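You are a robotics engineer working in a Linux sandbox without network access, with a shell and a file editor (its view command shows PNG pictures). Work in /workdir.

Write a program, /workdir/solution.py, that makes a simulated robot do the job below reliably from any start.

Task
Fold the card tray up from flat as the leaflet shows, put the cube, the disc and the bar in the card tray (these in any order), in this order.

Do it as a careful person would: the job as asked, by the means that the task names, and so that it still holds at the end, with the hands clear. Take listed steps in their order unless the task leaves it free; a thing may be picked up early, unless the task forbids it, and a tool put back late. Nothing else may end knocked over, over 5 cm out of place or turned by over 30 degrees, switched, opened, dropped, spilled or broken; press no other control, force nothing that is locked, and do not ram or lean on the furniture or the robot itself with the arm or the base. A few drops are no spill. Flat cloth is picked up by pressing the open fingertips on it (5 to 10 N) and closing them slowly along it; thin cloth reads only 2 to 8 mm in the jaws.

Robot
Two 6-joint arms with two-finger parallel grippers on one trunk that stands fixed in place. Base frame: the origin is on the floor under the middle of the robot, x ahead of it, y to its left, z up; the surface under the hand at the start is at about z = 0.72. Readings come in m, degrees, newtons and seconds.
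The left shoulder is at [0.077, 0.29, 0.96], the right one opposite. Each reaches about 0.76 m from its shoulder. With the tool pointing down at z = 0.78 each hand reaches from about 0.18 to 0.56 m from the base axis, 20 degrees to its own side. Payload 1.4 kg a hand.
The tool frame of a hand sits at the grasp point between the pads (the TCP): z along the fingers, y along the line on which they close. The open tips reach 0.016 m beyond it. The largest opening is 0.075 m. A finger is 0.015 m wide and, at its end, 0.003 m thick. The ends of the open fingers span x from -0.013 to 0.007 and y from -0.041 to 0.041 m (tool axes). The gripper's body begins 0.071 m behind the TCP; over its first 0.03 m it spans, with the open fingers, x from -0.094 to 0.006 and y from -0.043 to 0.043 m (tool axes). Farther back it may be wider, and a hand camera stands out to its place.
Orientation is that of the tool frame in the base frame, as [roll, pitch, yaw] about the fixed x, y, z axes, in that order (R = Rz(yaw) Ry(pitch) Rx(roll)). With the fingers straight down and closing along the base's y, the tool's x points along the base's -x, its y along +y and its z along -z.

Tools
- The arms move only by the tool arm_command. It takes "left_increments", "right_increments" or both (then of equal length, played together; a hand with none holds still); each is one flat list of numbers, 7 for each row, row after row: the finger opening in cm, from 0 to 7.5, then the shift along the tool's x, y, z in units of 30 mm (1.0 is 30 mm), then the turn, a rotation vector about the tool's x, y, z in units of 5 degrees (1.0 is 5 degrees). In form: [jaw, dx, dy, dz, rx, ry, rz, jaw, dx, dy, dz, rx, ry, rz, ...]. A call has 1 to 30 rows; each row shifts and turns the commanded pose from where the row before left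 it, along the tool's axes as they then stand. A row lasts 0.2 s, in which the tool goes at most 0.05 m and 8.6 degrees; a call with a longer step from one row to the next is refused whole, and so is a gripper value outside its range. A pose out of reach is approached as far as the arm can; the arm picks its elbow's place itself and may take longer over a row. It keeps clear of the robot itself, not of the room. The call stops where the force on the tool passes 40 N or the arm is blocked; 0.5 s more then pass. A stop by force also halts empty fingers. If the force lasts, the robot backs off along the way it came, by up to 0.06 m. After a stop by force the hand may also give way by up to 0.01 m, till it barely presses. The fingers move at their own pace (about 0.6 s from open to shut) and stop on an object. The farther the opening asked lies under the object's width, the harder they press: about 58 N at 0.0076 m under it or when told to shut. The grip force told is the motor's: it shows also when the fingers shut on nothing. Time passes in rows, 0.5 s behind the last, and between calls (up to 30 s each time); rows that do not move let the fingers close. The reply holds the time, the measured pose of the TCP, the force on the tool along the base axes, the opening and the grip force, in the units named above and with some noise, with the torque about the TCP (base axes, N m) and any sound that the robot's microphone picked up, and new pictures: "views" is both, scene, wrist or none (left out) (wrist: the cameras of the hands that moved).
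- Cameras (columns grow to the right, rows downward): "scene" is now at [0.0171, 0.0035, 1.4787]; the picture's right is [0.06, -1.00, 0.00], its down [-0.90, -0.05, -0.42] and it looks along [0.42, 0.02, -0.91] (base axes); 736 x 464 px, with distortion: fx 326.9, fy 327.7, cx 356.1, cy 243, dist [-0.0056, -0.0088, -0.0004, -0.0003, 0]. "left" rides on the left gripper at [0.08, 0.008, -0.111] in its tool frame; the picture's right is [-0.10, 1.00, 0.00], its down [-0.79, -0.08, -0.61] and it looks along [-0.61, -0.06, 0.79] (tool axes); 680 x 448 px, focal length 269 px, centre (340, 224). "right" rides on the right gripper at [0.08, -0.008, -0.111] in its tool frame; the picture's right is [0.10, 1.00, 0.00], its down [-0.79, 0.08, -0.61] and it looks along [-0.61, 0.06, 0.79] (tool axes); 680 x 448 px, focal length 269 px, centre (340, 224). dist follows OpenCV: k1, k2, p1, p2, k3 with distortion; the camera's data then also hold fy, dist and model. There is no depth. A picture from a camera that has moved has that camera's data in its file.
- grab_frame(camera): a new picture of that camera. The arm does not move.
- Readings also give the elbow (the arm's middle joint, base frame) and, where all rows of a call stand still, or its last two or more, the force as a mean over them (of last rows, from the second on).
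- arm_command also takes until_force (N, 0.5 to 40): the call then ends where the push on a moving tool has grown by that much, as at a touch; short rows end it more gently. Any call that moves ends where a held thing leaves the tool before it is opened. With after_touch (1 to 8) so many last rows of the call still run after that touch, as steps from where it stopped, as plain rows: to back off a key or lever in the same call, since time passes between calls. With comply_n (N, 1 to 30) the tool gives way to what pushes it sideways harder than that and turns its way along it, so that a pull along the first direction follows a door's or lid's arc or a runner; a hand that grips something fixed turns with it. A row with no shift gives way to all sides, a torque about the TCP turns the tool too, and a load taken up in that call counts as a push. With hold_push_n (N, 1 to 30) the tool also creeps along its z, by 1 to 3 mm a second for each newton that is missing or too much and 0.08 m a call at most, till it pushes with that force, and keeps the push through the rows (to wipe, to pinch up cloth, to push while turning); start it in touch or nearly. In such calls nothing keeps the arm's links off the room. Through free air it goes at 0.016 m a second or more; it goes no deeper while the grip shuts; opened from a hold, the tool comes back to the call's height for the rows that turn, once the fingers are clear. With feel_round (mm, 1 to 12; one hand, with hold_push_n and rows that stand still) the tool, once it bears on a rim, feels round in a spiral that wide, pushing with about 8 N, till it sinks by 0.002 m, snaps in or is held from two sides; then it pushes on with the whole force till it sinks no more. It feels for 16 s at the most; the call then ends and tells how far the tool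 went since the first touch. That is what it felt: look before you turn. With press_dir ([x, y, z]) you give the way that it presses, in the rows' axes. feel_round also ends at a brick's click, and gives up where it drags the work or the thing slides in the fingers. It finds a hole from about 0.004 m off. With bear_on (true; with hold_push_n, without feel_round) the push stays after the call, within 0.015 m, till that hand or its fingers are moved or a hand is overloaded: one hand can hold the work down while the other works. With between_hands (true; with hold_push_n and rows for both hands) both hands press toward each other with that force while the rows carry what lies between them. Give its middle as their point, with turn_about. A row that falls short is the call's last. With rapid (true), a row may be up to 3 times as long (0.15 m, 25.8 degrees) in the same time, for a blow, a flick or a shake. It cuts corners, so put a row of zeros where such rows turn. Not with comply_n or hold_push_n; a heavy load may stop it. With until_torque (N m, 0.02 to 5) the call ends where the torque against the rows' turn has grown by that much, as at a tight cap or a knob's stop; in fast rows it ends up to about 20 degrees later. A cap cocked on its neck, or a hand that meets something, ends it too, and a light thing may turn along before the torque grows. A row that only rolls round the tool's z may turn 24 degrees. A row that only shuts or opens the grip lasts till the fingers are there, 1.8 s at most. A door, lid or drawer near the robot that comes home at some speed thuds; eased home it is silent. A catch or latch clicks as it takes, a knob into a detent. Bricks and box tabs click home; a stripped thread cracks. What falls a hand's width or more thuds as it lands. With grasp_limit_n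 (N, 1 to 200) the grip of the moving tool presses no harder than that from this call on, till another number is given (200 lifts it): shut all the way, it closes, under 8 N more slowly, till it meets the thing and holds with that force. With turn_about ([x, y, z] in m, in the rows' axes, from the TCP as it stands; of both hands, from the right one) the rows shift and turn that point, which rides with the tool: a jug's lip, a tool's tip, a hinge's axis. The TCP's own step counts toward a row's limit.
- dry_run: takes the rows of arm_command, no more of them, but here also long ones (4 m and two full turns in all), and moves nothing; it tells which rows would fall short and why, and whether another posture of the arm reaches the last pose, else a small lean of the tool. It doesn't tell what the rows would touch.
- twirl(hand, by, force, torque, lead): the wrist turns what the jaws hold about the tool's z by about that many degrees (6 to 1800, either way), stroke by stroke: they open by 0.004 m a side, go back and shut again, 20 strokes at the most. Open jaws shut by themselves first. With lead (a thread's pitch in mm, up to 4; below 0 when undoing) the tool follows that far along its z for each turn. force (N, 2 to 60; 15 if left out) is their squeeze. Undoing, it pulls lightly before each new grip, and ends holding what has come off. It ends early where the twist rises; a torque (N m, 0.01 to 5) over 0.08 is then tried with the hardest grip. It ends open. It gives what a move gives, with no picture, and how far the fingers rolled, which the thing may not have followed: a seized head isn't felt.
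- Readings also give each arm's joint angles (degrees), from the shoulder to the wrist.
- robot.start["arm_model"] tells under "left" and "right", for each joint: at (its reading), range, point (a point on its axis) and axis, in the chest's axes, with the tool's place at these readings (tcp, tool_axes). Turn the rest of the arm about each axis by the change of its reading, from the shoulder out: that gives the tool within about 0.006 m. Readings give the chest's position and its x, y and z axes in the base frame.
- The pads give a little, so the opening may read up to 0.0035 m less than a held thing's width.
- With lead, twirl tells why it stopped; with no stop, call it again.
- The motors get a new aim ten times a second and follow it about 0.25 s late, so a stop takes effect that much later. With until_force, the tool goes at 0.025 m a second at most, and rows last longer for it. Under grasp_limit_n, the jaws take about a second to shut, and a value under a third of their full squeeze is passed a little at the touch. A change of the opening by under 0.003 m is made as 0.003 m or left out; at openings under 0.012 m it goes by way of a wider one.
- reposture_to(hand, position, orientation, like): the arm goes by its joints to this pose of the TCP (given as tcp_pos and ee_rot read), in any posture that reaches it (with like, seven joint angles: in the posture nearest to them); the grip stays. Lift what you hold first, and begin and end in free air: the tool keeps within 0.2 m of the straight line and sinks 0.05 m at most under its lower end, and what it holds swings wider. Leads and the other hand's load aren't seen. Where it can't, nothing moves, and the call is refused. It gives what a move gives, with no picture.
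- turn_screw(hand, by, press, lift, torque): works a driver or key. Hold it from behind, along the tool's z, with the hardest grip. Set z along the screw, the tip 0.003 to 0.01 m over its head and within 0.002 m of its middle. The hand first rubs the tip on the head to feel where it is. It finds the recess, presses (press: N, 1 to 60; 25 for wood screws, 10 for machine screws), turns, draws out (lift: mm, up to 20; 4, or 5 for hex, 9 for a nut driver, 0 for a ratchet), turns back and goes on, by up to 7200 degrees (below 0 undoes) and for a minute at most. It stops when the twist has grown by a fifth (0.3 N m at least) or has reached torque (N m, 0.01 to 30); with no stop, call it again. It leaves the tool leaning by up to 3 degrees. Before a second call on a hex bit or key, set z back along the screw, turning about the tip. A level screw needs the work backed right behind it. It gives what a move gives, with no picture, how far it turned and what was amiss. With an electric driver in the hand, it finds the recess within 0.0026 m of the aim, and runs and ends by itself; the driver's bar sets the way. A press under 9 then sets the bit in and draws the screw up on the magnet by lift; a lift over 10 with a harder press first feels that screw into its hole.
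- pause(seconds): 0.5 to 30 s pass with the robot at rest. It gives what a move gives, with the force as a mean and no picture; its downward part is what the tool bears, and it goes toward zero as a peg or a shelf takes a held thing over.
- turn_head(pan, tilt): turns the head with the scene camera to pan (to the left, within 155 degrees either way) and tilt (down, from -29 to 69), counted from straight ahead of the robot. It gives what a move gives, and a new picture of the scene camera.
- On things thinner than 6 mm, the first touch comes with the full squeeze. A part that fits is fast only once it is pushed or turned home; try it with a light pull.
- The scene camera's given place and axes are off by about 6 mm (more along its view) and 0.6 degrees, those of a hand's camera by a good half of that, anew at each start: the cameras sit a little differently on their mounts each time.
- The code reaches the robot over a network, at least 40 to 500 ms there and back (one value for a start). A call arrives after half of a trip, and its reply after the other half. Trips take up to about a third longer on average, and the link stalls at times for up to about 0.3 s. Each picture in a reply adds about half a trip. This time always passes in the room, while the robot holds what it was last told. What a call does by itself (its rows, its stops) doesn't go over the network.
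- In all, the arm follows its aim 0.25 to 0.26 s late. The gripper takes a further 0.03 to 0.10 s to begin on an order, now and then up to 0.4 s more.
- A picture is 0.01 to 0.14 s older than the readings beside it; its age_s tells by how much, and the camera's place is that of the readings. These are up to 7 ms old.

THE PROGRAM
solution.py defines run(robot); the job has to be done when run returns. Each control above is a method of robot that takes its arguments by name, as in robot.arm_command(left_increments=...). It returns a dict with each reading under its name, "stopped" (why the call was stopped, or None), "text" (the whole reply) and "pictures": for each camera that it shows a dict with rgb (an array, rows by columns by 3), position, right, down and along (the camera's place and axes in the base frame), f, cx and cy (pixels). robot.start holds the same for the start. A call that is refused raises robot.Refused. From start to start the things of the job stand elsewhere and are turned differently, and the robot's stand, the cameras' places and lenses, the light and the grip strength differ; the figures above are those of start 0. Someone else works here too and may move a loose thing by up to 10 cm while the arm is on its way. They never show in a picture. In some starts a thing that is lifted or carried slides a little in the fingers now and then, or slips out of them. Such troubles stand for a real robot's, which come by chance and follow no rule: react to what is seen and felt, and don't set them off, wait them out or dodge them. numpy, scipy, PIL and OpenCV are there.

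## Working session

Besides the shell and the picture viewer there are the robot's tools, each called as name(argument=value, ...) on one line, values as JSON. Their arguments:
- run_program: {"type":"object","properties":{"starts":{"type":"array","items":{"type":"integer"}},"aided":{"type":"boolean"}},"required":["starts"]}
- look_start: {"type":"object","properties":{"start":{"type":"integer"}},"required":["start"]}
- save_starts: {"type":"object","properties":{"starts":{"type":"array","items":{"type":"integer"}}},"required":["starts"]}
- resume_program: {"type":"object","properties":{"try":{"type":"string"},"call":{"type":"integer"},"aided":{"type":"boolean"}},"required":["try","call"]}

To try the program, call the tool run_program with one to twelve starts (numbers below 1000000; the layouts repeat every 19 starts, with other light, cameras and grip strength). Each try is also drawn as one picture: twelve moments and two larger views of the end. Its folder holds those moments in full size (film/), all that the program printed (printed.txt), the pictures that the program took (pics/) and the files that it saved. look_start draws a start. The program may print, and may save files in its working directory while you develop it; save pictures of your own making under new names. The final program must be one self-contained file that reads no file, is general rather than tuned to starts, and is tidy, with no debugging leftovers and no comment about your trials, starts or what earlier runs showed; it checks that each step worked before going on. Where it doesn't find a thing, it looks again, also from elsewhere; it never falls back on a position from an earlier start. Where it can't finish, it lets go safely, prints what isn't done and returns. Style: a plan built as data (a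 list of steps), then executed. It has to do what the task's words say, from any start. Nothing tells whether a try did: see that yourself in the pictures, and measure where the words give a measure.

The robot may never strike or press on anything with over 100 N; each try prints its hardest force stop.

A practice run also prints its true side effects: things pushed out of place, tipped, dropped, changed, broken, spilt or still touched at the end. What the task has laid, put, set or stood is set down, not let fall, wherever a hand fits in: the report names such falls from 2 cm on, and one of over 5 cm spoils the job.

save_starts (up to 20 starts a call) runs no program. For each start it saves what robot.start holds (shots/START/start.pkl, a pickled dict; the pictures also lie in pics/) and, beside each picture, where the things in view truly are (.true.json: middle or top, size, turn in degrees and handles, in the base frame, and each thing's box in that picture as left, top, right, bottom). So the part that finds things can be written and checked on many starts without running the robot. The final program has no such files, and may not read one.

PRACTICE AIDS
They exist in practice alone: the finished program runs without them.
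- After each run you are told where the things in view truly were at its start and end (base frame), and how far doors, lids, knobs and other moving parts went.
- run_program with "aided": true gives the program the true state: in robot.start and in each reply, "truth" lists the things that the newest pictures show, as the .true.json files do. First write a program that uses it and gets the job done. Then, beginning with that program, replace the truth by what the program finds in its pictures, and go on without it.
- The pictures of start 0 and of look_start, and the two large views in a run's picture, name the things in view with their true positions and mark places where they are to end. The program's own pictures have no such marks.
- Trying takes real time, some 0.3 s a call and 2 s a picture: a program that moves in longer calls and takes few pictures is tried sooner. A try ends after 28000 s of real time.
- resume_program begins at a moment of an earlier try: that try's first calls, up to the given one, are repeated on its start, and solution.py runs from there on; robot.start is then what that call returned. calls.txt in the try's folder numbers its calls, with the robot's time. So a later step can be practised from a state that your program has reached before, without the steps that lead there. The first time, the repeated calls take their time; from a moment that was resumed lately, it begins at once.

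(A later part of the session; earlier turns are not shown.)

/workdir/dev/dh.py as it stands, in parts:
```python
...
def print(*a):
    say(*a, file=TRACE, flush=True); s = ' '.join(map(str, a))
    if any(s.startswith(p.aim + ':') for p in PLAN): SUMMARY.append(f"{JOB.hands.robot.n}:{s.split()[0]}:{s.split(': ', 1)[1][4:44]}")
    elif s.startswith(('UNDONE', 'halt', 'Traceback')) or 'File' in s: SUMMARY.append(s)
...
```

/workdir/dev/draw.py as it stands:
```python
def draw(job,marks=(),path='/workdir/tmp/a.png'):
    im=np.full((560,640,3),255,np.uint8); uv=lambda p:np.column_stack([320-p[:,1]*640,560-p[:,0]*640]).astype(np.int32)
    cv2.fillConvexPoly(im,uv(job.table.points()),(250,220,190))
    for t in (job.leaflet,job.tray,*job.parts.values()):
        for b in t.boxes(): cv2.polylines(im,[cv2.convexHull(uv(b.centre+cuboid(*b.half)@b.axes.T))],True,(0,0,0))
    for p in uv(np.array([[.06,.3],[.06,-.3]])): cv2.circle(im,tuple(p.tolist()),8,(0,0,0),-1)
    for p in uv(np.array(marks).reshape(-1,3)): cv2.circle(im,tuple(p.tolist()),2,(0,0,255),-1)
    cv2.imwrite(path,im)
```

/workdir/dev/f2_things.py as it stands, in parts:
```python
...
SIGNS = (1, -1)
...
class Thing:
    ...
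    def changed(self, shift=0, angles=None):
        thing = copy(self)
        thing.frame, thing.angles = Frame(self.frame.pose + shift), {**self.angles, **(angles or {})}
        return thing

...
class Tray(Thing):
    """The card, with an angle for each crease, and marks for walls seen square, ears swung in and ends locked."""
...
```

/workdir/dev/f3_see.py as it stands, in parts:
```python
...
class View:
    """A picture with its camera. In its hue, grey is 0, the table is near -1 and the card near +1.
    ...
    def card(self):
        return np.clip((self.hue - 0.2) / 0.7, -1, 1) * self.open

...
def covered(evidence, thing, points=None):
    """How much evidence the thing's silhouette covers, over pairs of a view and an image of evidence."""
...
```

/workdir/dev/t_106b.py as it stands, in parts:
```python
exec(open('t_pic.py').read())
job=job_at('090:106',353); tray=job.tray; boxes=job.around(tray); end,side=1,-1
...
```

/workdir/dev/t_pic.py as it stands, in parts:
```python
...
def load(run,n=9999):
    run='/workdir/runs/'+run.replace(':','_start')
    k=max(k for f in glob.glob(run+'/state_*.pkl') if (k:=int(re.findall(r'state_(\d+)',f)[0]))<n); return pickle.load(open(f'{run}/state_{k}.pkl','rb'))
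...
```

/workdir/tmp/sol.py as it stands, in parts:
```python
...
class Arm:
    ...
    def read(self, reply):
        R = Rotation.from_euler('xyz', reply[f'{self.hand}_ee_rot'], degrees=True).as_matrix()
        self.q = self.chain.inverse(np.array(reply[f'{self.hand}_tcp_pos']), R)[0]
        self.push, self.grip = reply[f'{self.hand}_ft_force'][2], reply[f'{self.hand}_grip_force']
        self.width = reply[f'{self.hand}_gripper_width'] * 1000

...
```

View /workdir/dev/o1.png

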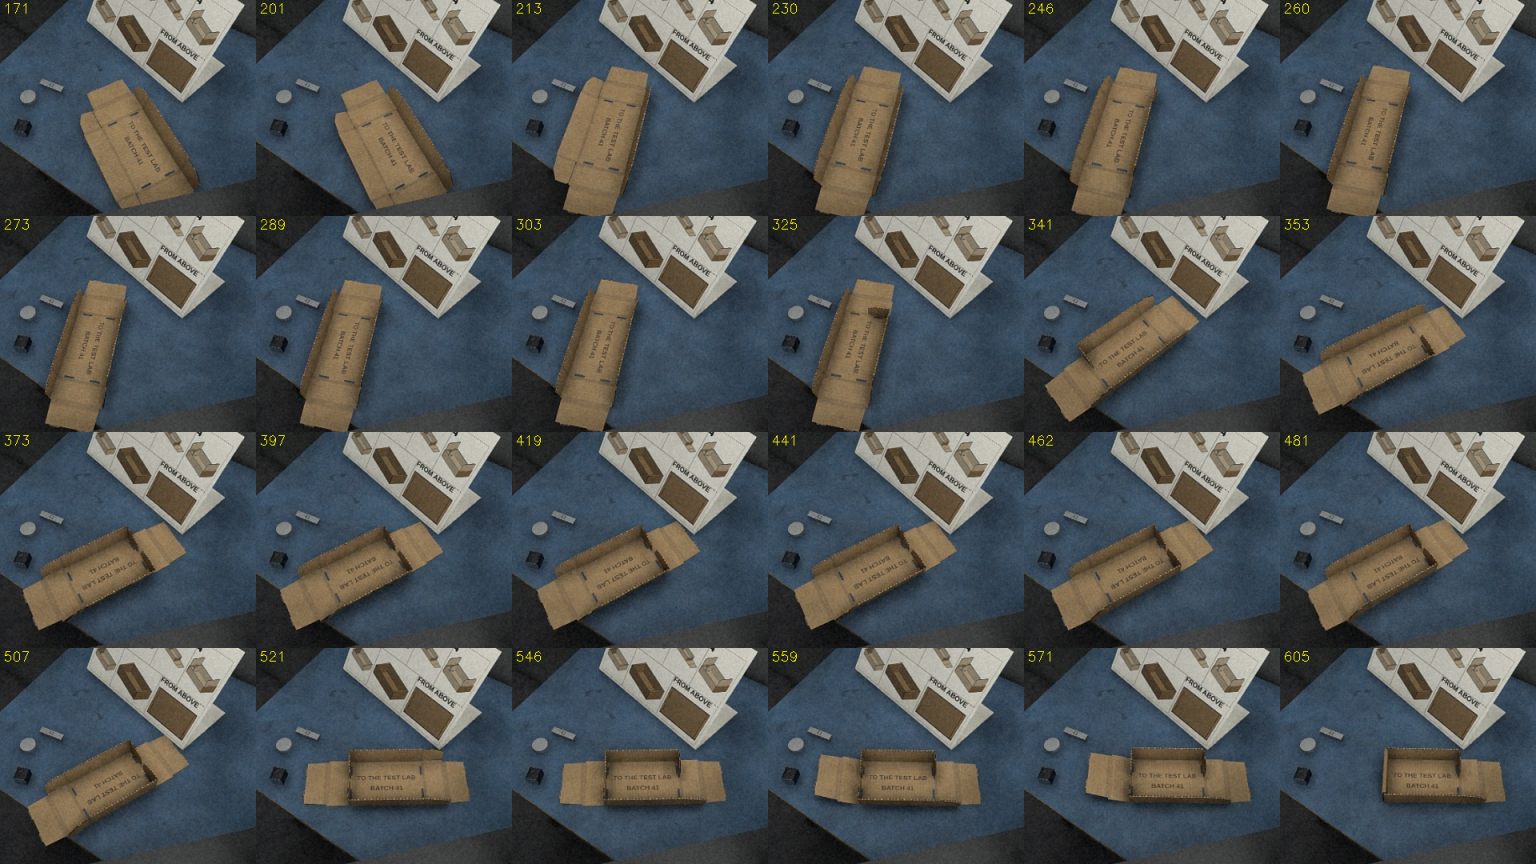

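```bash
cd /workdir/runs/096_start114; python - <<'E'
import glob,cv2,numpy as np
def S(n): 
    im=cv2.imread(f'pics/{n}_scene.png')[190:400,210:450]; return cv2.resize(np.clip(im*1.6,0,255).astype(np.uint8),(480,420),interpolation=cv2.INTER_CUBIC)
def R(n):
    im=cv2.imread(glob.glob(f'pics/{n}_*.png')[0])[0:280,100:580]; return np.clip(im*1.3,0,255).astype(np.uint8)
cv2.imwrite('/workdir/dev/o1.png',np.vstack([np.hstack([S(341),S(373),S(507)]),np.hstack([R(394),R(460),R(505)])]))
E
sed -n '325,365p' calls.txt | awk '{printf "%s:%s:%s ",$1,$2,substr($4,1,5)}'
```

```text
325:1072.8:arm_c 326:1074.7:arm_c 327:1078.3:arm_c 328:1080.6:arm_c 329:1080.8:grab_ 330:1084.9:arm_c 331:1085.1:grab_ 332:1092.1:arm_c 333:1092.3:grab_ 334:1094.9:arm_c 335:1096.3:arm_c 336:1097.4:arm_c 337:1098.3:arm_c 338:1103.5:arm_c 339:1105.6:arm_c 340:1106.8:arm_c 341:1109.9:arm_c 342:1111.2:arm_c 343:1112.5:arm_c 344:1113.7:arm_c 345:1115.4:arm_c 346:1117.8:arm_c 347:1119.5:arm_c 348:1122.4:arm_c 349:1126.7:arm_c 350:1130.8:arm_c 351:1136.6:arm_c 352:1136.8:grab_ 353:1142.7:arm_c 354:1142.8:grab_ 355:1149.7:arm_c 356:1149.8:grab_ 357:1152.5:arm_c 358:1153.7:arm_c 359:1155.2:arm_c 360:1156.3:arm_c 361:1160.6:arm_c 362:1162.7:arm_c 363:1163.9:arm_c 364:1165.2:arm_c 365:1166.4:arm_c 
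```

View /workdir/dev/o1.png

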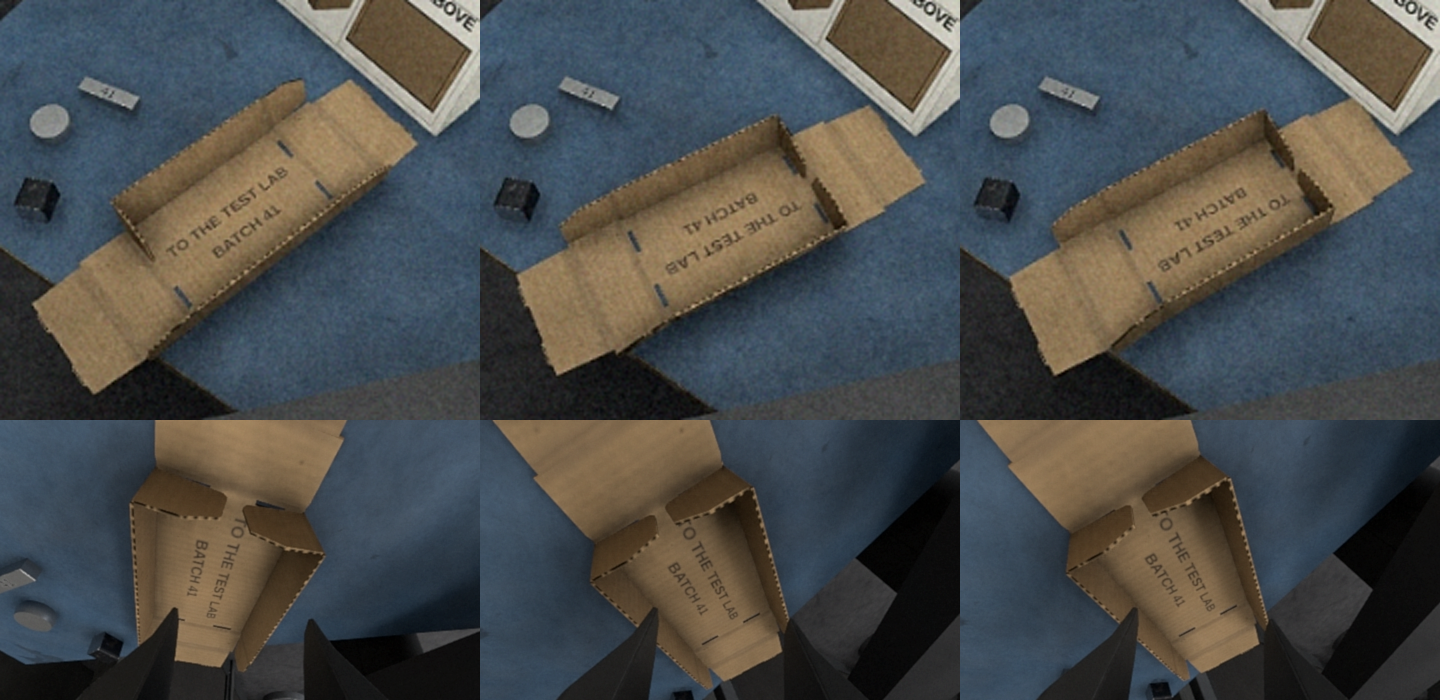

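```bash
cd /workdir/dev; cat > t_ears.py <<'E'
exec(open('t_pic.py').read())
rows=[]
for f in sorted(glob.glob('/workdir/runs/0[89]*/fit_*.pkl')):
    d=pickle.load(open(f,'rb')); T=d['truth']
    if not T or min(d['out'][1]['wall',s] for s in SIGNS)<75 or d['out'][2]<0.5: continue
    tray=Tray(*d['out'][:2]); V=[]
    for p in d['views']:
        v=View.__new__(View); v.__dict__.update({k:x.astype(np.float32) if k in('hue','light','open') else x for k,x in p.items()}); V.append(v)
    ev=[(v,v.card()) for v in V]
    for c in tray.angles:
        if c[0]=='ear' and tray.angles['outer',c[1]]<75 and np.isfinite(T[c]):
            g=covered(ev,tray.changed(0,{c:-6}))-covered(ev,tray.changed(0,{c:90})); rows.append((g,T[c],len(V),tray.angles['outer',c[1]],tray.angles[c],f[14:],c))
pickle.dump(rows,open('../tmp/ears.pkl','wb'))
for name,sel in (('out',lambda r:r[1]<10 and r[4]<10),('in',lambda r:r[1]>70)):
  for nv in (1,2):
    G=np.array([r[0] for r in rows if sel(r) and min(r[2],2)==nv]); print(name,nv,len(G),np.percentile(G,[0,1,5,10,25,50,75,90,99,100]) if len(G) else '')
for r in sorted([r for r in rows if r[1]>70],key=lambda r:-r[0])[:8]: print(r)
E
time python t_ears.py
```

```text
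out 1 2 [7.4 7.4 7.5 7.5 7.5 7.7 7.8 7.8 7.9 7.9]
out 2 379 [ -71.1  -32.3   -5.5   13.9  131.6  428.9 1278.6 3000.3 5348.1 5435.5]
in 1 6 [-305.2 -304.7 -302.8 -300.3 -292.9 -276.1  -87.7  -23.1  -18.7  -18.3]
in 2 567 [-5293.2 -4129.  -3024.5 -2110.  -1438.   -589.3  -253.5   -85.7     5.8    45.4]
(45.43498022855056, 90.5, 2, 0.0, 89.5, '084_start51/fit_322.pkl', ('ear', -1, -1))
(14.567326284974115, 90.6, 2, 0.0, 89.5, '084_start51/fit_283.pkl', ('ear', -1, -1))
(12.193252818651672, 90.0, 2, 0.0, 89.5, '083_start48/fit_441.pkl', ('ear', -1, -1))
(11.208269558861502, 90.0, 2, 0.0, 89.5, '083_start48/fit_418.pkl', ('ear', -1, -1))
(8.114440981298685, 90.4, 2, 0.0, 89.5, '090_start105/fit_381.pkl', ('ear', -1, -1))
(6.504708599299192, 90.5, 2, 0.0, 89.5, '083_start41/fit_454.pkl', ('ear', 1, 1))
(5.453994941912242, 90.1, 2, 0.0, 89.5, '083_start48/fit_394.pkl', ('ear', -1, -1))
(2.753352776169777, 90.5, 2, 0.0, 89.5, '090_start105/fit_337.pkl', ('ear', -1, -1))
real	0m9.110s
user	0m4.698s
sys	0m2.299s
```

```bash
cd /workdir/dev; wc -l f[1-8]_*.py; cat f8_job.py
```

```text
  131 f1_base.py
  171 f2_things.py
  280 f3_see.py
  221 f4_arm.py
  198 f5_move.py
  296 f6_folds.py
  117 f7_plan.py
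  405 f8_job.py
 1819 total
# ---------------------------------------------------------------------------------------------------- the job

HEAD_POSES = ((-12, 58), (-22, 64), (0, 52))        # pan and tilt
SLOTS = {Bar: ((0,), (0, -12, 12)), Cube: ((49, -49), (0, -12, 12)), Disc: ((49, -49), (0, -12, 12))}      # x and y in the tray
ANY_SLOT = range(-56, 57, 8), range(-24, 25, 12)


class Job:
    """What is known of the things on the table, and the actions that change them."""

    def __init__(self, robot):
        self.hands = Hands(robot)
        self.arms = self.hands.arms[::-1]
        self.table = self.tray = self.leaflet = None
        self.parts, self.placed, self.clicks = {}, set(), defaultdict(list)
        self.tries, self.mishaps = Counter(), Counter()
        self.calibrated, self.head_poses = False, cycle(HEAD_POSES)

    def around(self, *ignored):
        """The boxes that hold the things on the table, apart from those named."""
        return boxes_of(thing for thing in (self.leaflet, self.tray, *self.parts.values()) if thing and thing not in ignored)

    def away(self):
        return [arm for arm in self.arms if norm(arm.aim - PARKED[arm.hand]) > 0.1]

    def park(self, busy=None):
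        for arm in sorted(set(self.away()) - {busy}, key=lambda arm: -arm.tip(arm.q)[0][2]):
            self.hands.travel(arm, PARKED[arm.hand], OPEN, self.around())

    def let_go(self):
        for arm in sorted(self.away(), key=lambda arm: arm is not self.hands.mover):
            with suppress(Trouble):
                self.hands.withdraw(arm)

    # ------------------------------------------------------------------------------------------------ looking

    def turn_head(self):
        pan, tilt = next(self.head_poses)
        self.hands.call('turn_head', pan=pan, tilt=tilt)

    def survey(self):
        """Finds the table, the flat blank, the leaflet and the parts."""
        for arm in self.away():
            self.hands.travel(arm, np.r_[arm.aim[0], PARKED[arm.hand][1:]], OPEN, [])
        self.park()
        self.turn_head()
        scene = self.hands.view('scene')
        self.table = table_top(scene)
        self.leaflet = locate(scene, scene.paper(), Leaflet((*self.table.middle, -135)), 0.35, np.arange(-60, 61, 5))[0]
        blank, quality = fit_tray([scene], Tray((*self.table.middle, -135)), [{}], 0.35, np.arange(-88, 90, 4))
        if quality < 0.45:
            raise Trouble('the blank is not to be seen')
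        self.tray = blank
        self.find_parts(scene)

    def find_parts(self, view, kinds=PARTS):
        """Notes where the view shows these parts on the table."""
        free = cv2.erode(view.outline(self.table)[0], np.ones((3, 3))) * view.without(boxes_of([self.leaflet, self.tray]))
        guesses = [kind((*self.table.middle, 0)) for kind in kinds if kind not in self.placed]
        while guesses:
            finds = [locate(view, view.part(guess) * free, guess, self.table.span, np.arange(0, guess.period, 15))
                     for guess in guesses]
            part, score = max(finds, key=lambda pair: pair[1])
            if score < 0.55:
                break
            self.parts[type(part)], free = part, free * view.without(part.boxes())
            guesses = [guess for guess in guesses if guess.name != part.name]

    def calibrate(self):
        """Shows the blank to each hand's camera from many sides, and fits the errors of the arms and cameras to it."""
        shots, tips = [(self.hands.cameras['scene'], self.hands.view('scene'), self.tray)], []
        for arm in self.arms:
            aims, _, seen = viewpoints(arm, self.tray.points(), self.around())
            aims, picks, points = aims[seen > 0.6 * seen.max(initial=0)], [PARKED[arm.hand]], []
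            for _ in range(min(8, len(aims))):
                picks.append(aims[norm((aims[:, None] - picks) * (2, 1, 1, 1, 1, 0.5)).min(1).argmax()])
            for aim in sorted(picks[1:], key=lambda aim: aim[5]):
                with suppress(Trouble):
                    self.hands.travel(arm, aim, OPEN, self.around())
                view = self.hands.view(arm.hand)
                shots.append((arm, view, locate(view, view.card(), self.tray, 0.05, np.arange(-12, 13, 4))[0]))
                points.append([fingertip(view.light, guess) for guess in arm.fingertips(view, arm.errors)])
            points = [pair for pair in points if all(point is not None for point in pair)]
            tips += [(arm, view, np.median(points, 0))] if points else []
            self.park()
        before = self.tray
        self.look()
        if norm(self.tray.points() - before.points()).max() > 0.005:
            raise Trouble('the blank was moved meanwhile')
        for reach in (14, 5):
            edges = [(carrier, view, trace(view, blank, reach)) for carrier, view, blank in shots]
            self.tray, misses = calibrate([edge for edge in edges if len(edge[2][0]) > 20], tips, self.tray)
            for carrier, view, _ in shots:
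                view.pos, view.R = carrier.camera(view, carrier.errors)
            shots = [(carrier, view, self.tray) for carrier, view, _ in shots]
        if len(misses) < 9 or np.median(misses) > 1:
            raise Trouble('the pictures of the blank do not agree')
        self.calibrated, self.table = True, table_top(shots[0][1])
        self.leaflet = climb(fitness(shots[0][1], shots[0][1].paper()), self.leaflet)
        self.find_parts(shots[0][1])

    def gaze(self, arm, points, frame=None):
        """A list with a hand camera's view of the points, if the arm can get one; with a frame, from over its x axis."""
        aims, eyes, seen = viewpoints(arm, points, self.around())
        if not len(aims):
            return []
        aside = np.abs(frame.local(eyes)[:, 1]) / 200 if frame else norm(eyes - points.mean(0))
        self.hands.travel(arm, aims[np.argmax(seen - aside - norm(aims - arm.aim) / 1000)], OPEN, self.around())
        return [self.hands.view(arm.hand)]

    def look(self, arms=(), outcomes=({},)):
        """Measures the tray's place and creases anew, in views of these hands' cameras and of the scene camera."""
        corners = np.concatenate([np.arange(len(Tray.FLAT)), *[CARRIED[crease] for crease in outcomes[0]] * 3])
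        views = []
        for arms, span, turn in ((arms, 0.05, 15), ((), 0.25, 88), (self.arms, 0.25, 88)):
            for arm in arms:
                views += self.gaze(arm, self.tray.points()[corners], self.tray.frame)
                self.park()
            self.park()
            scene = self.hands.view('scene')
            tray, quality = fit_tray(views + [scene], self.tray, outcomes, span, np.arange(-turn, turn + 1, 5))
            if quality > 0.5:
                self.note_tray(tray)
                self.check_parts(scene)
                return self.find_parts(scene)
        raise Trouble('the tray is not to be seen')

    def note_tray(self, tray):
        """An end counts as locked if it stands closed after it was pressed, and has clicked twice or was pressed again."""
        for kind in self.placed:
            part = self.parts[kind]
            place = tray.frame.world(self.tray.frame.local(part.frame.origin))
            self.parts[kind] = kind((*place[:2], part.frame.yaw + tray.frame.yaw - self.tray.frame.yaw))
        closed = [('locked', end) for end in SIGNS if tray.angles['outer', end] > CLOSED and not self.mishaps['locked', end]]
        self.tray = tray.marked(*[('square', side) for side in SIGNS if tray.angles['wall', side] > SQUARE],
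                                *[mark for mark in closed if len(self.clicks[mark]) + self.tries[mark] > 2])

    def check_parts(self, view):
        """A part stays counted as put in only while it is seen in the tray."""
        for kind in sorted(self.placed, key=PARTS.index):
            self.note_part(kind, self.spot(view, self.parts[kind]))
            if not self.inside(self.parts.get(kind)):
                self.placed.remove(kind)

    def note_part(self, kind, seen):
        if seen:
            self.parts[kind] = seen
        else:
            self.parts.pop(kind, None)

    def left_out(self):
        return [kind for kind in PARTS if kind not in self.placed]

    def seek(self, kind):
        """Searches the table and the tray for a part: with the scene camera turned anew, then with the hands' cameras."""
        def views():
            self.turn_head()
            self.look()
            yield self.hands.view('scene')
            middle, corners = np.r_[self.table.middle, TABLE], self.table.points()
            for arm, place in product(self.arms, (self.tray.frame.origin, *(corners[::len(corners) // 5 or 1] + middle) / 2)):
                self.park(arm)
                yield from self.gaze(arm, place + cuboid(0.1, 0.1, 0))

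        for view in views():
            self.find_parts(view, [kind] * (kind not in self.parts))
            if kind not in self.parts:
                seen = self.spot(view, kind(self.tray.frame.pose), 0.09)
                self.note_part(kind, self.inside(seen) and seen)
            if kind in self.parts:
                return

    def spot(self, view, part, span=0.04):
        """The part as a view shows it near its expected place, or None."""
        others = [self.parts[kind] for kind in self.placed - {type(part)}]
        walls = [box for box in self.tray.boxes()[1:] if box.divides(view.pos, part.face().mean(0))]
        evidence = view.part(part) * view.without(boxes_of(others) + walls)
        seen, score = locate(view, evidence, part, span, np.arange(-part.period / 2, part.period / 2, 7.5))
        if score > 0.55:
            return seen.changed(UP * (part.frame.yaw - seen.frame.yaw)) if isinstance(part, Disc) else seen

    def inside(self, part):
        return bool(part) and np.all(np.abs(self.tray.frame.local(part.frame.origin)[:2]) < (90, 58))

    def approach(self, arm, stop, thing):
        """Brings a hand to its first stop over a thing."""
        self.hands.travel(arm, arm.solve(*placed([stop], thing.frame))[0][0], 0 if stop.grip else stop.gap, self.around())

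    def check_tray(self, arm):
        """Makes sure, from the hand that is about to touch it, that the tray is still in its place."""
        view = self.hands.view(arm.hand)
        score = fitness(view, view.card())
        if score(self.tray) < 0.9 * score(climb(score, self.tray, sizes=(32, 16, 8))):
            raise Trouble('the tray is not where it was')

    # ------------------------------------------------------------------------------------------------ working

    @contextmanager
    def watching(self, arms, outcomes=({},)):
        """Looks at the tray after an action, also if that was broken off."""
        try:
            yield
        except Trouble:
            self.let_go()
            self.park()
            self.look(arms, outcomes)
            raise
        self.look(arms, outcomes)

    def fold(self, stage):
        """Does one of the stage's works, unless the tray or a part first has to be moved to make room for it."""
        boxes, works = self.around(self.tray), stage(self.tray)
        way = first(self.way(work, boxes) for work in works)
        cramped = clearance(self.tray.frame.world(self.tray.cloud()), self.leaflet.boxes()) < 7
        plans = (self.plan_tray(ahead(stage, self.tray, work), margin) for margin in (10, 5) for work in works)
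        move = (cramped or not way) and first(plans)
        if move:
            self.move_tray(*move)
        elif way:
            self.do(*way)
        else:
            self.make_room()

    def make_room(self):
        for part in sorted(self.parts.values(), key=lambda part: off_centre(part.frame.pose)):
            if self.plan_aside(part, self.around(part)):
                return self.move_part(type(part), Job.plan_aside)
        self.look(self.arms[:1])
        raise Trouble('there is no room to go on')

    def way(self, work, boxes):
        """How to do a work on the tray where it lies, or None. After two mishaps in a row the next ways come first."""
        skip = self.mishaps[work.mark] // 2 * len(work.folds) // 3 % len(work.folds)
        work = replace(work, folds=work.folds[skip:] + work.folds[:skip])
        fold, k, held = choose(self.arms, work, self.tray.frame.pose[None], boxes, 3)[0]
        return (work, self.arms[k], work.folds[fold], work.holds[held]) if fold >= 0 else None

    def do(self, work, arm, stops, holding):
        holder, self.hands.heard = self.hands.other(arm), self.clicks[work.mark]
        self.tray.marks -= {work.mark}
        self.mishaps[work.mark] += 1
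        with self.watching([arm], work.outcomes):
            if holding:
                self.approach(holder, holding[0], self.tray)
                self.check_tray(holder)
                self.hands.follow(holder, self.tray.frame, holding[1:])
                slid = holder.tip(holder.q)[0] - self.tray.frame.world(holding[-1].place)
                self.tray = self.tray.changed(slid * (1, 1, 0))
            self.approach(arm, stops[0], self.tray)
            if not holding:
                self.check_tray(arm)
            self.tries[work.mark] += 1
            self.hands.follow(arm, self.tray.frame, stops[1:])
            self.mishaps[work.mark] = 0
            if work.mark in Tray.CREASES:           # an ear is hard to see, but it was felt in the grip all the way
                self.tray = self.tray.marked(work.mark)
            if holding:
                self.hands.follow(holder, self.tray.frame, holding[:1])
                self.hands.travel(holder, PARKED[holder.hand], OPEN, self.around())

    def plan_tray(self, works, margin):
        """A move of the tray to where as many as may be of these works can be done in turn, or None."""
        boxes, grips = self.around(self.tray), tray_grips(self.tray)
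        places = grid(*TRAY_AREA, self.tray.frame.yaw + np.arange(0, 1 if grips[0][2].press else 360, 10))
        frames, prospects = Frame(places), []
        gaps = clearance(frames.world(self.tray.cloud()), boxes)
        free = (self.table.inside(frames.world(FOOTPRINT)).min(1) > 0) & (gaps > 5 + margin)
        goals, costs = places[free], np.maximum(1 - gaps[free] / 35, 0)
        for work in works:
            choice = choose(self.arms, work, goals, boxes, margin)[:, 0]
            if not np.any(choice >= 0):
                break
            goals, costs = goals[choice >= 0], (costs + choice / len(work.folds))[choice >= 0]
            prospects.append((goals, costs))
        return first(find_move(self.arms, self.tray, grips, *prospect, places[free], boxes, (40, 75))
                     for prospect in reversed(prospects))

    def move_tray(self, arm, grip, goal, lift):
        with self.watching([arm]):
            self.approach(arm, grip[0], self.tray)
            self.check_tray(arm)
            self.hands.follow(arm, WORLD, carry(grip, self.tray.frame.pose, goal, lift)[1:])
            self.tray = self.tray.changed(goal - self.tray.frame.pose)

    def stations(self, part):
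        """The free places on the table that a part may be taken to."""
        places = part.frame.pose + grid(*[np.arange(-0.24, 0.25, 0.03)] * 2, np.arange(-90, 91, 30))
        points, boxes = Frame(places).world(part.cloud()), self.around(self.parts[type(part)])
        return places[(self.table.inside(points).min(1) > 20) & (clearance(points, boxes) > 40) & (not self.inside(part))]

    def plan_aside(self, part, boxes):
        """A move of the part away from where the tray is worked on, or None."""
        places = self.stations(part)
        gains = off_centre(places) - off_centre(part.frame.pose)
        goals = (gains > 0.06) & (self.table.inside(places) > 60)
        return first(carries(self.arms, part, part_grips(part), places[goals], -6 * gains[goals], boxes, (25, 68)))

    def plan_slot(self, part, xs, ys, boxes):
        """A move of the part to one of these places in the tray, or from the table to where it is better reached, or None."""
        cloud = part.cloud()
        spots = grid(xs, ys, [yaw for yaw in range(0, 360, 15) if np.abs(cloud @ rz(yaw)[0]).max() < 24])
        goals = self.tray.frame.world(spots) * (1, 1, 0) + (spots + self.tray.frame.yaw) * UP
        fits, costs = clearance(Frame(goals).world(cloud), boxes) > 9, np.abs(spots[:, 1]) / 60
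        return find_move(self.arms, part, part_grips(part), goals[fits], costs[fits], self.stations(part), boxes, (68,),
                         (far_grips(part), drags(part)))

    def plan_put(self, part, boxes):
        """The part's next move toward the tray, or None. As a last resort it counts on the little that an arm can stretch."""
        nearer = part.changed(-0.01 * unit(part.frame.pose * (1, 1, 0)))
        options = [(part, *SLOTS[type(part)])] + [(part, *ANY_SLOT), (nearer, *ANY_SLOT)] * (not self.inside(part))
        return first(self.plan_slot(*option, boxes) for option in options)

    def move_part(self, kind, planner=plan_put):
        """Takes a part into the tray or a stage nearer to it, or to where another planner says."""
        if kind not in self.parts:
            self.seek(kind)
        for _ in range(5):
            if kind not in self.parts:
                raise Trouble(f'the {kind.name} is not to be seen')
            part = self.parts[kind]
            boxes = self.around(part, self.tray) + self.tray.boxes()[1:]
            move = planner(self, part, boxes)
            if not move and self.inside(part):
                return self.placed.add(kind)
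            if not move:
                del self.parts[kind]
                raise Trouble(f'the {kind.name} cannot be reached')
            arm, grip, goal, lift = move
            self.park(arm)
            self.approach(arm, grip[0], part)
            view = self.hands.view(arm.hand)
            seen = self.spot(view, part)
            seen, sunk = gauge(view, seen) if seen else (None, 0)
            self.note_part(kind, seen)
            off = norm(seen.points() - part.points()).max() if seen else np.inf
            if off < 0.008 or off < 0.025 and can_carry(arm, grip, seen.frame.pose, goal, lift, boxes):
                break
        else:
            raise Trouble(f'the {kind.name} does not stay in its place')
        stops = carry(grip, seen.frame.pose, goal, lift, sunk)
        self.note_part(kind, None)
        with self.watching([]):
            self.hands.follow(arm, WORLD, stops[:-4])
            try:
                if self.inside(kind(goal)):
                    self.check_tray(arm)
            except Trouble:
                self.hands.follow(arm, WORLD, carry(grip, goal, seen.frame.pose, lift)[3:])
                raise
            self.hands.follow(arm, WORLD, stops[-4:])
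            self.parts[kind] = kind(goal)
            self.placed |= {kind} if self.inside(kind(goal)) else set()


# ---------------------------------------------------------------------------------------------------- the plan

@dataclass
class Step:
    aim: str
    done: callable              # tells of the job whether the aim is reached
    act: callable               # brings the job a move nearer to it
    moves: int                  # how many of these it may take
    needed: bool = True         # the later steps cannot be done without it


def folding(aim, moves):
    return Step(aim, lambda job: not STAGES[aim](job.tray), partial(Job.fold, stage=STAGES[aim]), moves)


def putting(kind):
    return Step(f'put the {kind.name} in the tray', lambda job: kind in job.placed, partial(Job.move_part, kind=kind), 12, False)


PLAN = [Step('find the blank', lambda job: job.tray, Job.survey, 4),
        Step('learn where the hands truly are', lambda job: job.calibrated, Job.calibrate, 3),
        folding('stand the long walls up', 36),
        folding('crease the long walls square', 12),
        folding('swing the ears in', 20),
        folding('roll the ends over and lock their tabs', 24),
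        *[putting(kind) for kind in PARTS],
        Step('see that all three lie in the tray', lambda job: not job.left_out(),
             lambda job: job.move_part(job.left_out()[0]), 6)]


def carry_out(job, plan):
    """Takes the steps in order, as far as it can; gives those that are left undone."""
    for number, step in enumerate(plan):
        for _ in range(step.moves):
            if step.done(job):
                break
            try:
                step.act(job)
            except (Trouble, ValueError, LookupError, RuntimeError) as trouble:
                print(f'{step.aim}: {trouble}')
                job.let_go()
                with suppress(Trouble):
                    job.park()
        if step.needed and not step.done(job):
            return plan[number:]
    return [step for step in plan if not step.done(job)]


def run(robot):
    undone = carry_out(Job(robot), PLAN)
    print('Not done: ' + '; '.join(step.aim for step in undone) if undone else 'The tray is folded and holds the three parts.')
```

```bash
cd /workdir/dev; cat f6_folds.py
```

```text
# ---------------------------------------------------------------------------------------------------- the folds
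# Each fold is a list of stops in the tray's frame; those at an end are written for the end at +x.
# A crease springs back to about 0.6 of the angle that it is held at, so each is taken well past square.

SQUARE = 82                                         # a wall that rests at this angle is creased enough
CLOSED = 75                                         # an end rests above this angle only if its tabs hold it


def on_wall(side, x, radius, angle):
    return np.array([x, side * (SIDE + radius * cos(angle)), CARD / 2 + radius * sin(angle)])


def along_wall(side, angle, axes):
    """The tool's axes with the fingers parallel to a long wall at this angle."""
    return rx(side * (angle - 90)) @ axes


def pinch_stops(side, x, y, axes):
    """Makes stops for the inner fingertip at a place on the base, with the hand rolled inward."""
    inner = -side * int(np.sign(axes[1, 1]))
    return lambda z, roll, gap, **more: Stop((x, side * y, z), rx(side * roll) @ axes, gap, inner, **more)


def pry(side, angle, x, axes):
    """Pins the base with one fingertip, pinches the wall's edge with the other and rolls the hand."""
    at, near = (pinch_stops(side, x, SIDE - y, axes) for y in (11, 8))
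    wide, sure = WALL * cos(angle) + 18, np.interp(angle, (3, 11), (15, 27))
    rolls = [*np.linspace(-3, sure, 2 + int(sure / 10)), sure + 4, sure + 8]
    return [at(85, -3, wide), at(12 + angle, -3, wide, pace=14, rest=1, settle=True), at(-3, -3, wide, pace=4, press=25),
            *[near(-3, roll, wide - 12, pace=7, press=25, squeeze=10, wait=12 * (roll >= sure)) for roll in rolls],
            near(1, rolls[-1], 72, rest=3), at(15, rolls[-1], 72), at(85, 0, 72)]


def erect(side, angle, x, axes):
    """Slides a finger under the pried wall, grips its faces and turns it over."""
    scoop, outer = np.clip(angle + 35, 59, 85), side * int(np.sign(axes[1, 1]))
    under = np.maximum(on_wall(side, x, 25, angle) + (0, side * 21 * sin(scoop), 1.5 - 21 * cos(scoop)), (-np.inf, -np.inf, 3))
    beside, R = under + (0, side * 10, 0), along_wall(side, scoop, axes)

    def at(radius, angle, gap=CARD, **more):
        return Stop(on_wall(side, x, radius, angle), along_wall(side, angle, axes), gap, **more)

    return [Stop(beside - 95 * R[:, 2], R, 40, outer), Stop(beside + 4 * UP, R, 40, outer, pace=12, rest=1, settle=True),
            Stop(under, R, 20, outer, pace=4, rest=1), at(25, scoop, grip=FIRM, pace=4, rest=3),
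            *[at(31, a, grip=FIRM, pace=15, press=10, wait=15 * (a == 122)) for a in (90, 106, 122, 98, 74)],
            at(31, 74, 40, rest=3), at(90, 74, 40)]


def take_wall(side, angle, x, axes):
    """The stops above a standing wall, around it and gripping it."""
    around = Stop(on_wall(side, x, 26, angle), along_wall(side, angle, axes), 36, pace=12)
    return (replace(around, place=on_wall(side, x, 95, angle), pace=22), replace(around, rest=1, settle=True),
            replace(around, gap=CARD, grip=FIRM, rest=4))


def crease(side, angle, x, axes, angles=(98, 114, 130, 146, 126, 106)):
    """Grips the standing wall and holds it far over for a while."""
    def at(radius, angle, gap=CARD, **more):
        return Stop(on_wall(side, x, radius, angle), along_wall(side, angle, axes), gap, **more)

    return [*take_wall(side, angle, x, axes), *[at(23, a, grip=FIRM, pace=15, wait=30 * (a > 140)) for a in (*angles, 87)],
            at(24, 87, 40, rest=3), at(90, 87, 40)]


def straighten(side, angle, x, axes):
    """Brings back a creased wall that has been pushed outward."""
    return crease(side, angle, x, axes, (96, 96))


def pitch(side, angle, x, axes):
    """Stands the tray on its end panel, which bends that panel's crease, and sets it down again."""
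    (above, around, gripping), hinge = take_wall(side, angle, x, axes), np.array([END_CREASES['outer'], 0, 0])
    tipped = [replace(gripping.moved(hinge - ry(tip) @ hinge + UP * tip / 40, ry(tip)), rest=int(tip in (0, 68)))
              for tip in (17, 34, 51, 68, 51, 34, 17, 0)]
    return [above, around, gripping, *tipped, replace(around, rest=3, settle=False), above]


def swing_ear(side, wall, angle, heading, tilt):
    """Grips an ear lightly and swings it in about its crease."""
    radius = 44 if heading else 38

    def at(angle, gap=CARD, z=28, lean=88, **more):
        upright = rx(side * (lean - 90))
        place = upright @ (radius * cos(angle), -side * radius * sin(angle), z) + (EAR, side * SIDE, CARD / 2)
        return Stop(place, upright @ tool(heading - side * max(angle, 8), tilt), gap, **more)

    return [at(angle, 36, 100, wall), at(angle, 36, lean=wall, pace=12, rest=1, settle=True),
            at(max(angle, 8), grip=12, pace=5, rest=4),
            *[at(a, grip=12, pace=19, wait=30 * (a == 152)) for a in (*range(32, 153, 24), 132, 112, 90) if a > angle],
            at(90, 30, rest=3), at(90, 30, 100)]


def roll_over(angles, heading, tilt):
    """Raises the end panel, rolls it over the ears with the leading finger and pinches its tabs into their slots."""
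    lead, outer = int(sin(heading)), angles[0]

    def at(x, z, roll, gap, finger=lead, **more):
        return Stop((x, -5 * lead, z), ry(roll) @ tool(heading, tilt), gap, finger, **more)

    if sum(angles[1:]) < 45:
        behind = 116 + 112 * cos(outer)
        stops = [at(behind, 130, 20, 12), at(behind, 111 * sin(outer) - 30, 20, 12, pace=15, rest=1, settle=True)]
        stops += [at(102 + 109 * cos(a), 111 * sin(a) - np.interp(a, (30, 90), (30, 20)), 20, 12, pace=9)
                  for a in np.linspace(outer, 90, 5)]
        stops += [at(92, 91, 20, 40, pace=6), at(83, 89, 20, 40, pace=5), at(75, 84, 20, 40, pace=5), at(69, 77, 20, 40, pace=5),
                  at(66, 68, 20, 46, pace=5), at(65, 59, 20, 48, pace=5)]
    else:                                           # it has sprung back: the other finger raises it, and the top is creased anew
        behind = 112 + 53 * cos(outer)
        stops = [at(behind, 110, 34, 60, -lead), at(behind, 42 * sin(outer), 34, 60, -lead, pace=12, rest=1, settle=True)]
        stops += [at(97 + 48 * cos(a), 3 + 44 * sin(a), 34, 60, -lead, pace=7) for a in np.linspace(outer, 90, 4)]
        stops += [at(97, 54, 34, 15, -lead, pace=4, rest=2), at(97, 36, 34, 15, -lead, pace=3, rest=2, wait=5),
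                  at(97, 46, 34, 15, -lead, pace=4), at(97, 40, 25, 44, -lead, pace=4)]
    stops += [at(64, 50, 15, 47, pace=7), at(66, 41, 10, 44, pace=7), at(68, 24, 4, 38, pace=5), at(68, 9, 0, 34, pace=5, rest=1),
              at(95, 13, 0, 9, 0, grip=35, pace=2.2, rest=3, wait=10, centre=True)]
    for gap in (7.8, 7, 8.4, 6, 7.5):               # a light pinch holds the tabs over their slots and draws them down
        stops += [at(95, 18, 0, 14, 0, rest=4, until_click=True), at(95, 18, 0, gap, 0, rest=4, until_click=True),
                  at(95, 5, 0, gap, 0, pace=1.3, rest=1, wait=1, until_click=True)]
    return stops + [at(95, 10, 0, 35, 0, rest=4), at(95, 85, 0, 35, 0), *lock(heading, tilt)]


def lock(heading, tilt):
    """Presses on the rolled end, in its middle and over its inner wall, so that the tabs go home."""
    def at(x, z, **more):
        return Stop((x, -3 * sin(heading), z), tool(heading, tilt), 0, grip=FIRM, **more)

    return [at(94, 95, rest=2), at(94, 66, rest=2, settle=True), at(94, 47, pace=4, rest=2, press=25), at(94, 66, pace=10),
            at(91, 66, rest=1, settle=True), at(91, 47, pace=4, rest=2, press=25), at(91, 100)]


def hold(x, heading, tilt):
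    """Holds the tray down with open fingers."""
    at = partial(Stop, R=tool(heading, tilt), gap=40)
    return [at((x, 0, 130)), at((x, 0, 14), pace=15, rest=1, settle=True), at((x, 0, 2), pace=3, press=20)]


@dataclass
class Work:
    """A piece of work on the tray, with the ways to do it in the order of preference."""
    folds: list                 # lists of stops for the working hand
    outcomes: list              # the angles that it may leave; first the wanted ones
    holds: tuple = ((),)        # lists of stops for the other hand, if that has to hold the tray
    mark: tuple = None          # the mark that it is to earn for the tray


def at_end(end, ways):
    return [[stop.moved(0, rz(90 - 90 * end)) for stop in stops] for stops in ways]


def stances(tilts, xs=(0, 30, -30, 60, -60)):
    return [(x, tool(heading, tilt)) for tilt, x, heading in product(tilts, xs, (180, 0))]


def between(tray, crease, wanted):
    """The outcomes from the wanted angle of a crease back to its present one."""
    now = tray.angles[crease]
    return [{crease: angle} for angle in np.linspace(wanted, now, 2 + int(abs(wanted - now) / 25))]


def wall_work(tray, side):
    angle, square = tray.angles['wall', side], straighten if ('square', side) in tray.marks else crease
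    fold, result = (pry, angle + 13) if angle < 21 else (erect, 72) if angle < 57 else (square, 87)
    folds = [fold(side, angle, *stance) for stance in stances((5, 13, 21, 29))]
    return Work(folds, between(tray, ('wall', side), result), mark=('square', side))


def ear_work(tray, end, side):
    ear = ('ear', end, side)
    folds = [swing_ear(side * end, tray.angles['wall', side], min(tray.angles[ear], 60), heading, tilt)
             for tilt, heading in product((10, 18, 26), (180, 0))]
    holds = [hold(-132, heading, tilt) for tilt, heading in product((24, 34), (40, -40, 10, -10, 70, -70))]
    return Work(at_end(end, folds), between(tray, ear, 90), at_end(end, holds), ear)


def pitch_work(tray, end):
    leans = (180, -20), (0, 20), (0, 32), (180, -9), (0, 44)
    folds = [pitch(side * end, tray.angles['wall', side], x, tool(*lean)) for lean, x, side in product(leans, (60, 40), SIGNS)]
    return Work(at_end(end, folds), between(tray, ('outer', end), 31))


def end_work(tray, end):
    creases = [(name, end) for name in END_CREASES]
    fold = lock if tray.angles['outer', end] > CLOSED else partial(roll_over, [tray.angles[c] for c in creases])
    folds = [fold(heading, tilt) for tilt, heading in product((12, 20, 28), (90, -90))]
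    holds = [hold(-55, heading, tilt) for tilt, heading in product((29, 22), (20, -20, 0, 40, -40))]
    outcomes = [dict(zip(creases, angles)) for angles in ((90, 90, 90), (52, 56, 37), (50, 3, 3), (31, 0, 0))]
    return Work(at_end(end, folds), outcomes, at_end(end, holds), ('locked', end))


# Each stage gives the works of its kind that can come next, the most urgent first; it is done when there are none.

def wall_stage(tray, least):
    sides = [side for side in SIGNS if tray.angles['wall', side] < least]
    sides.sort(key=lambda side: (not 4 < tray.angles['wall', side] < 57, ('square', side) in tray.marks))
    return [wall_work(tray, side) for side in sides]


def ear_stage(tray):
    return [ear_work(tray, end, side) for end, side in product(SIGNS, SIGNS)
            if ('ear', end, side) not in tray.fixed() and tray.angles['top', end] < 30]


def end_stage(tray):
    ends = [end for end in SIGNS if ('locked', end) not in tray.marks]
    return (wall_stage(tray, 79) or ear_stage(tray) or [end_work(tray, end) for end in ends if tray.angles['outer', end] > 20]
            or [pitch_work(tray, end) for end in ends])


STAGES = {'stand the long walls up': partial(wall_stage, least=57),
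          'crease the long walls square': partial(wall_stage, least=SQUARE),
          'swing the ears in': ear_stage,
          'roll the ends over and lock their tabs': end_stage}


def ahead(stage, tray, work):
    """This work and those that would follow it from its stage on, if each turns out as wanted."""
    stages = list(STAGES.values())
    while work:
        yield work
        tray = tray.changed(0, work.outcomes[0])
        tray = tray.marked(work.mark) if min(work.outcomes[0].values()) > SQUARE else tray
        work = next((work for later in stages[stages.index(stage):] for work in later(tray)), None)


# ---------------------------------------------------------------------------------------------------- the grips
# A grip is three stops in a thing's frame: above it, around or just over it, and holding it.

def pressing(x, R):
    """A hold by friction, to slide the flat blank along; it cannot turn it."""
    at = partial(Stop, R=R, gap=70)
    return at((x, 0, 75)), at((x, 0, 11), pace=12, rest=1), at((x, 0, 0), pace=4, press=14)


def tray_grips(tray):
    walls = [(side, tray.angles['wall', side]) for side in SIGNS if tray.angles['wall', side] > 50]
    holds = [take_wall(*wall, *stance)
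             for stance, wall in product(stances((10, 22, 34), (0, 35, -35)) + stances((0, 15, 30, 42), (55, -55)), walls)]
    slides = [pressing(x, tool(heading, tilt)) for tilt, x, heading in product((5, 20), (0, 40, -40), range(0, 360, 45))]
    return holds + slides * (len(walls) < 2)


def part_grip(part, heading, tilt, spin=0, along=0, play=24):
    """The more the hand leans, the higher it takes the part, so that its camera clears the table."""
    height = np.interp(tilt, (51, 56), (part.size[2] / 3 - 0.5, part.size[2] * 0.62))
    around = Stop(rz(heading) @ (tilt / 5 - 4, 0, 0) + (along, 0, height), tool(heading, tilt) @ rz(spin),
                  min(part.size[1] + play, OPEN), pace=10)
    return (replace(around, place=around.place + UP * 65, pace=22), replace(around, rest=1, settle=tilt < 52),
            replace(around, gap=part.size[1], grip=FIRM, rest=5))


def part_grips(part):
    askew = [0] if isinstance(part, Disc) else [0, 15, -15]
    return [part_grip(part, heading + off, tilt)
            for tilt, off, heading in product((0, 12, 24, 34, 44, 51), askew, range(0, 360, max(part.period, 30)))]


def dragging(part, heading, spin):
    """A hold by friction on a part's top."""
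    def at(x, z, R=tool(heading, 57) @ rz(spin), gap=10, **more):
        return Stop(rz(heading) @ (x - part.size[1] / 4, 0, part.size[2] + z), R, gap, **more)

    return at(-53, 45, tool(heading, 46), 50), at(0, 11, pace=12, rest=1, settle=True), at(0, -2, pace=4, press=16)


def far_grips(part):
    """Grips at the end of the arms' reach, by which a part may turn in the fingers; they only serve to fetch it nearer.

    The hand can lie flatter if it is spun about its fingers, but then they do not fit around the wide, low disc.
    """
    headings = sorted(range(0, 360, 5), key=lambda heading: abs(wrap(heading, part.period)))
    ways = product([(44, 0), (51, 0), (55, 0), *product(() if isinstance(part, Disc) else (57, 60, 63), (25, -25))], headings)
    if isinstance(part, Bar):
        return [part_grip(part, heading, tilt, spin, -tilt / 2 * np.sign(cos(heading)), 24 if spin else 40)
                for (tilt, spin), heading in ways if abs(wrap(heading, 180)) <= 45]
    return [part_grip(part, heading, tilt, spin, play=30 if spin else OPEN) for (tilt, spin), heading in ways]


def drags(part):
    return [dragging(part, heading, spin) for heading, spin in product(range(0, 360, 10), (40, -40))]


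def carry(grip, start, goal, lift, sunk=0):
    """The stops, in the world's frame, that take a thing from one pose, where it may seem sunk, to another."""
    above, around, holding = grip
    if holding.press:                               # the soft arm trails its aim while it drags
        goal = goal + 0.014 * unit((goal - start) * (1, 1, 0))
    poses = np.linspace(start, goal, 2 + int(max(norm(goal[:2] - start[:2]) / 0.04, abs(goal[2] - start[2]) / 20)))

    def at(stop, pose, z=0, **more):
        return replace(stop.moved((*pose[:2] * 1000, z), rz(pose[2])), **more)

    return [*[at(stop, start, -sunk) for stop in grip],
            *[at(holding, pose, lift, pace=13 if lift else 7, rest=0) for pose in poses],
            at(holding, goal, lift / 5, pace=13, rest=0), at(holding, goal, pace=4, rest=1),
            at(around, goal, rest=3, settle=False), at(above, goal)]
```

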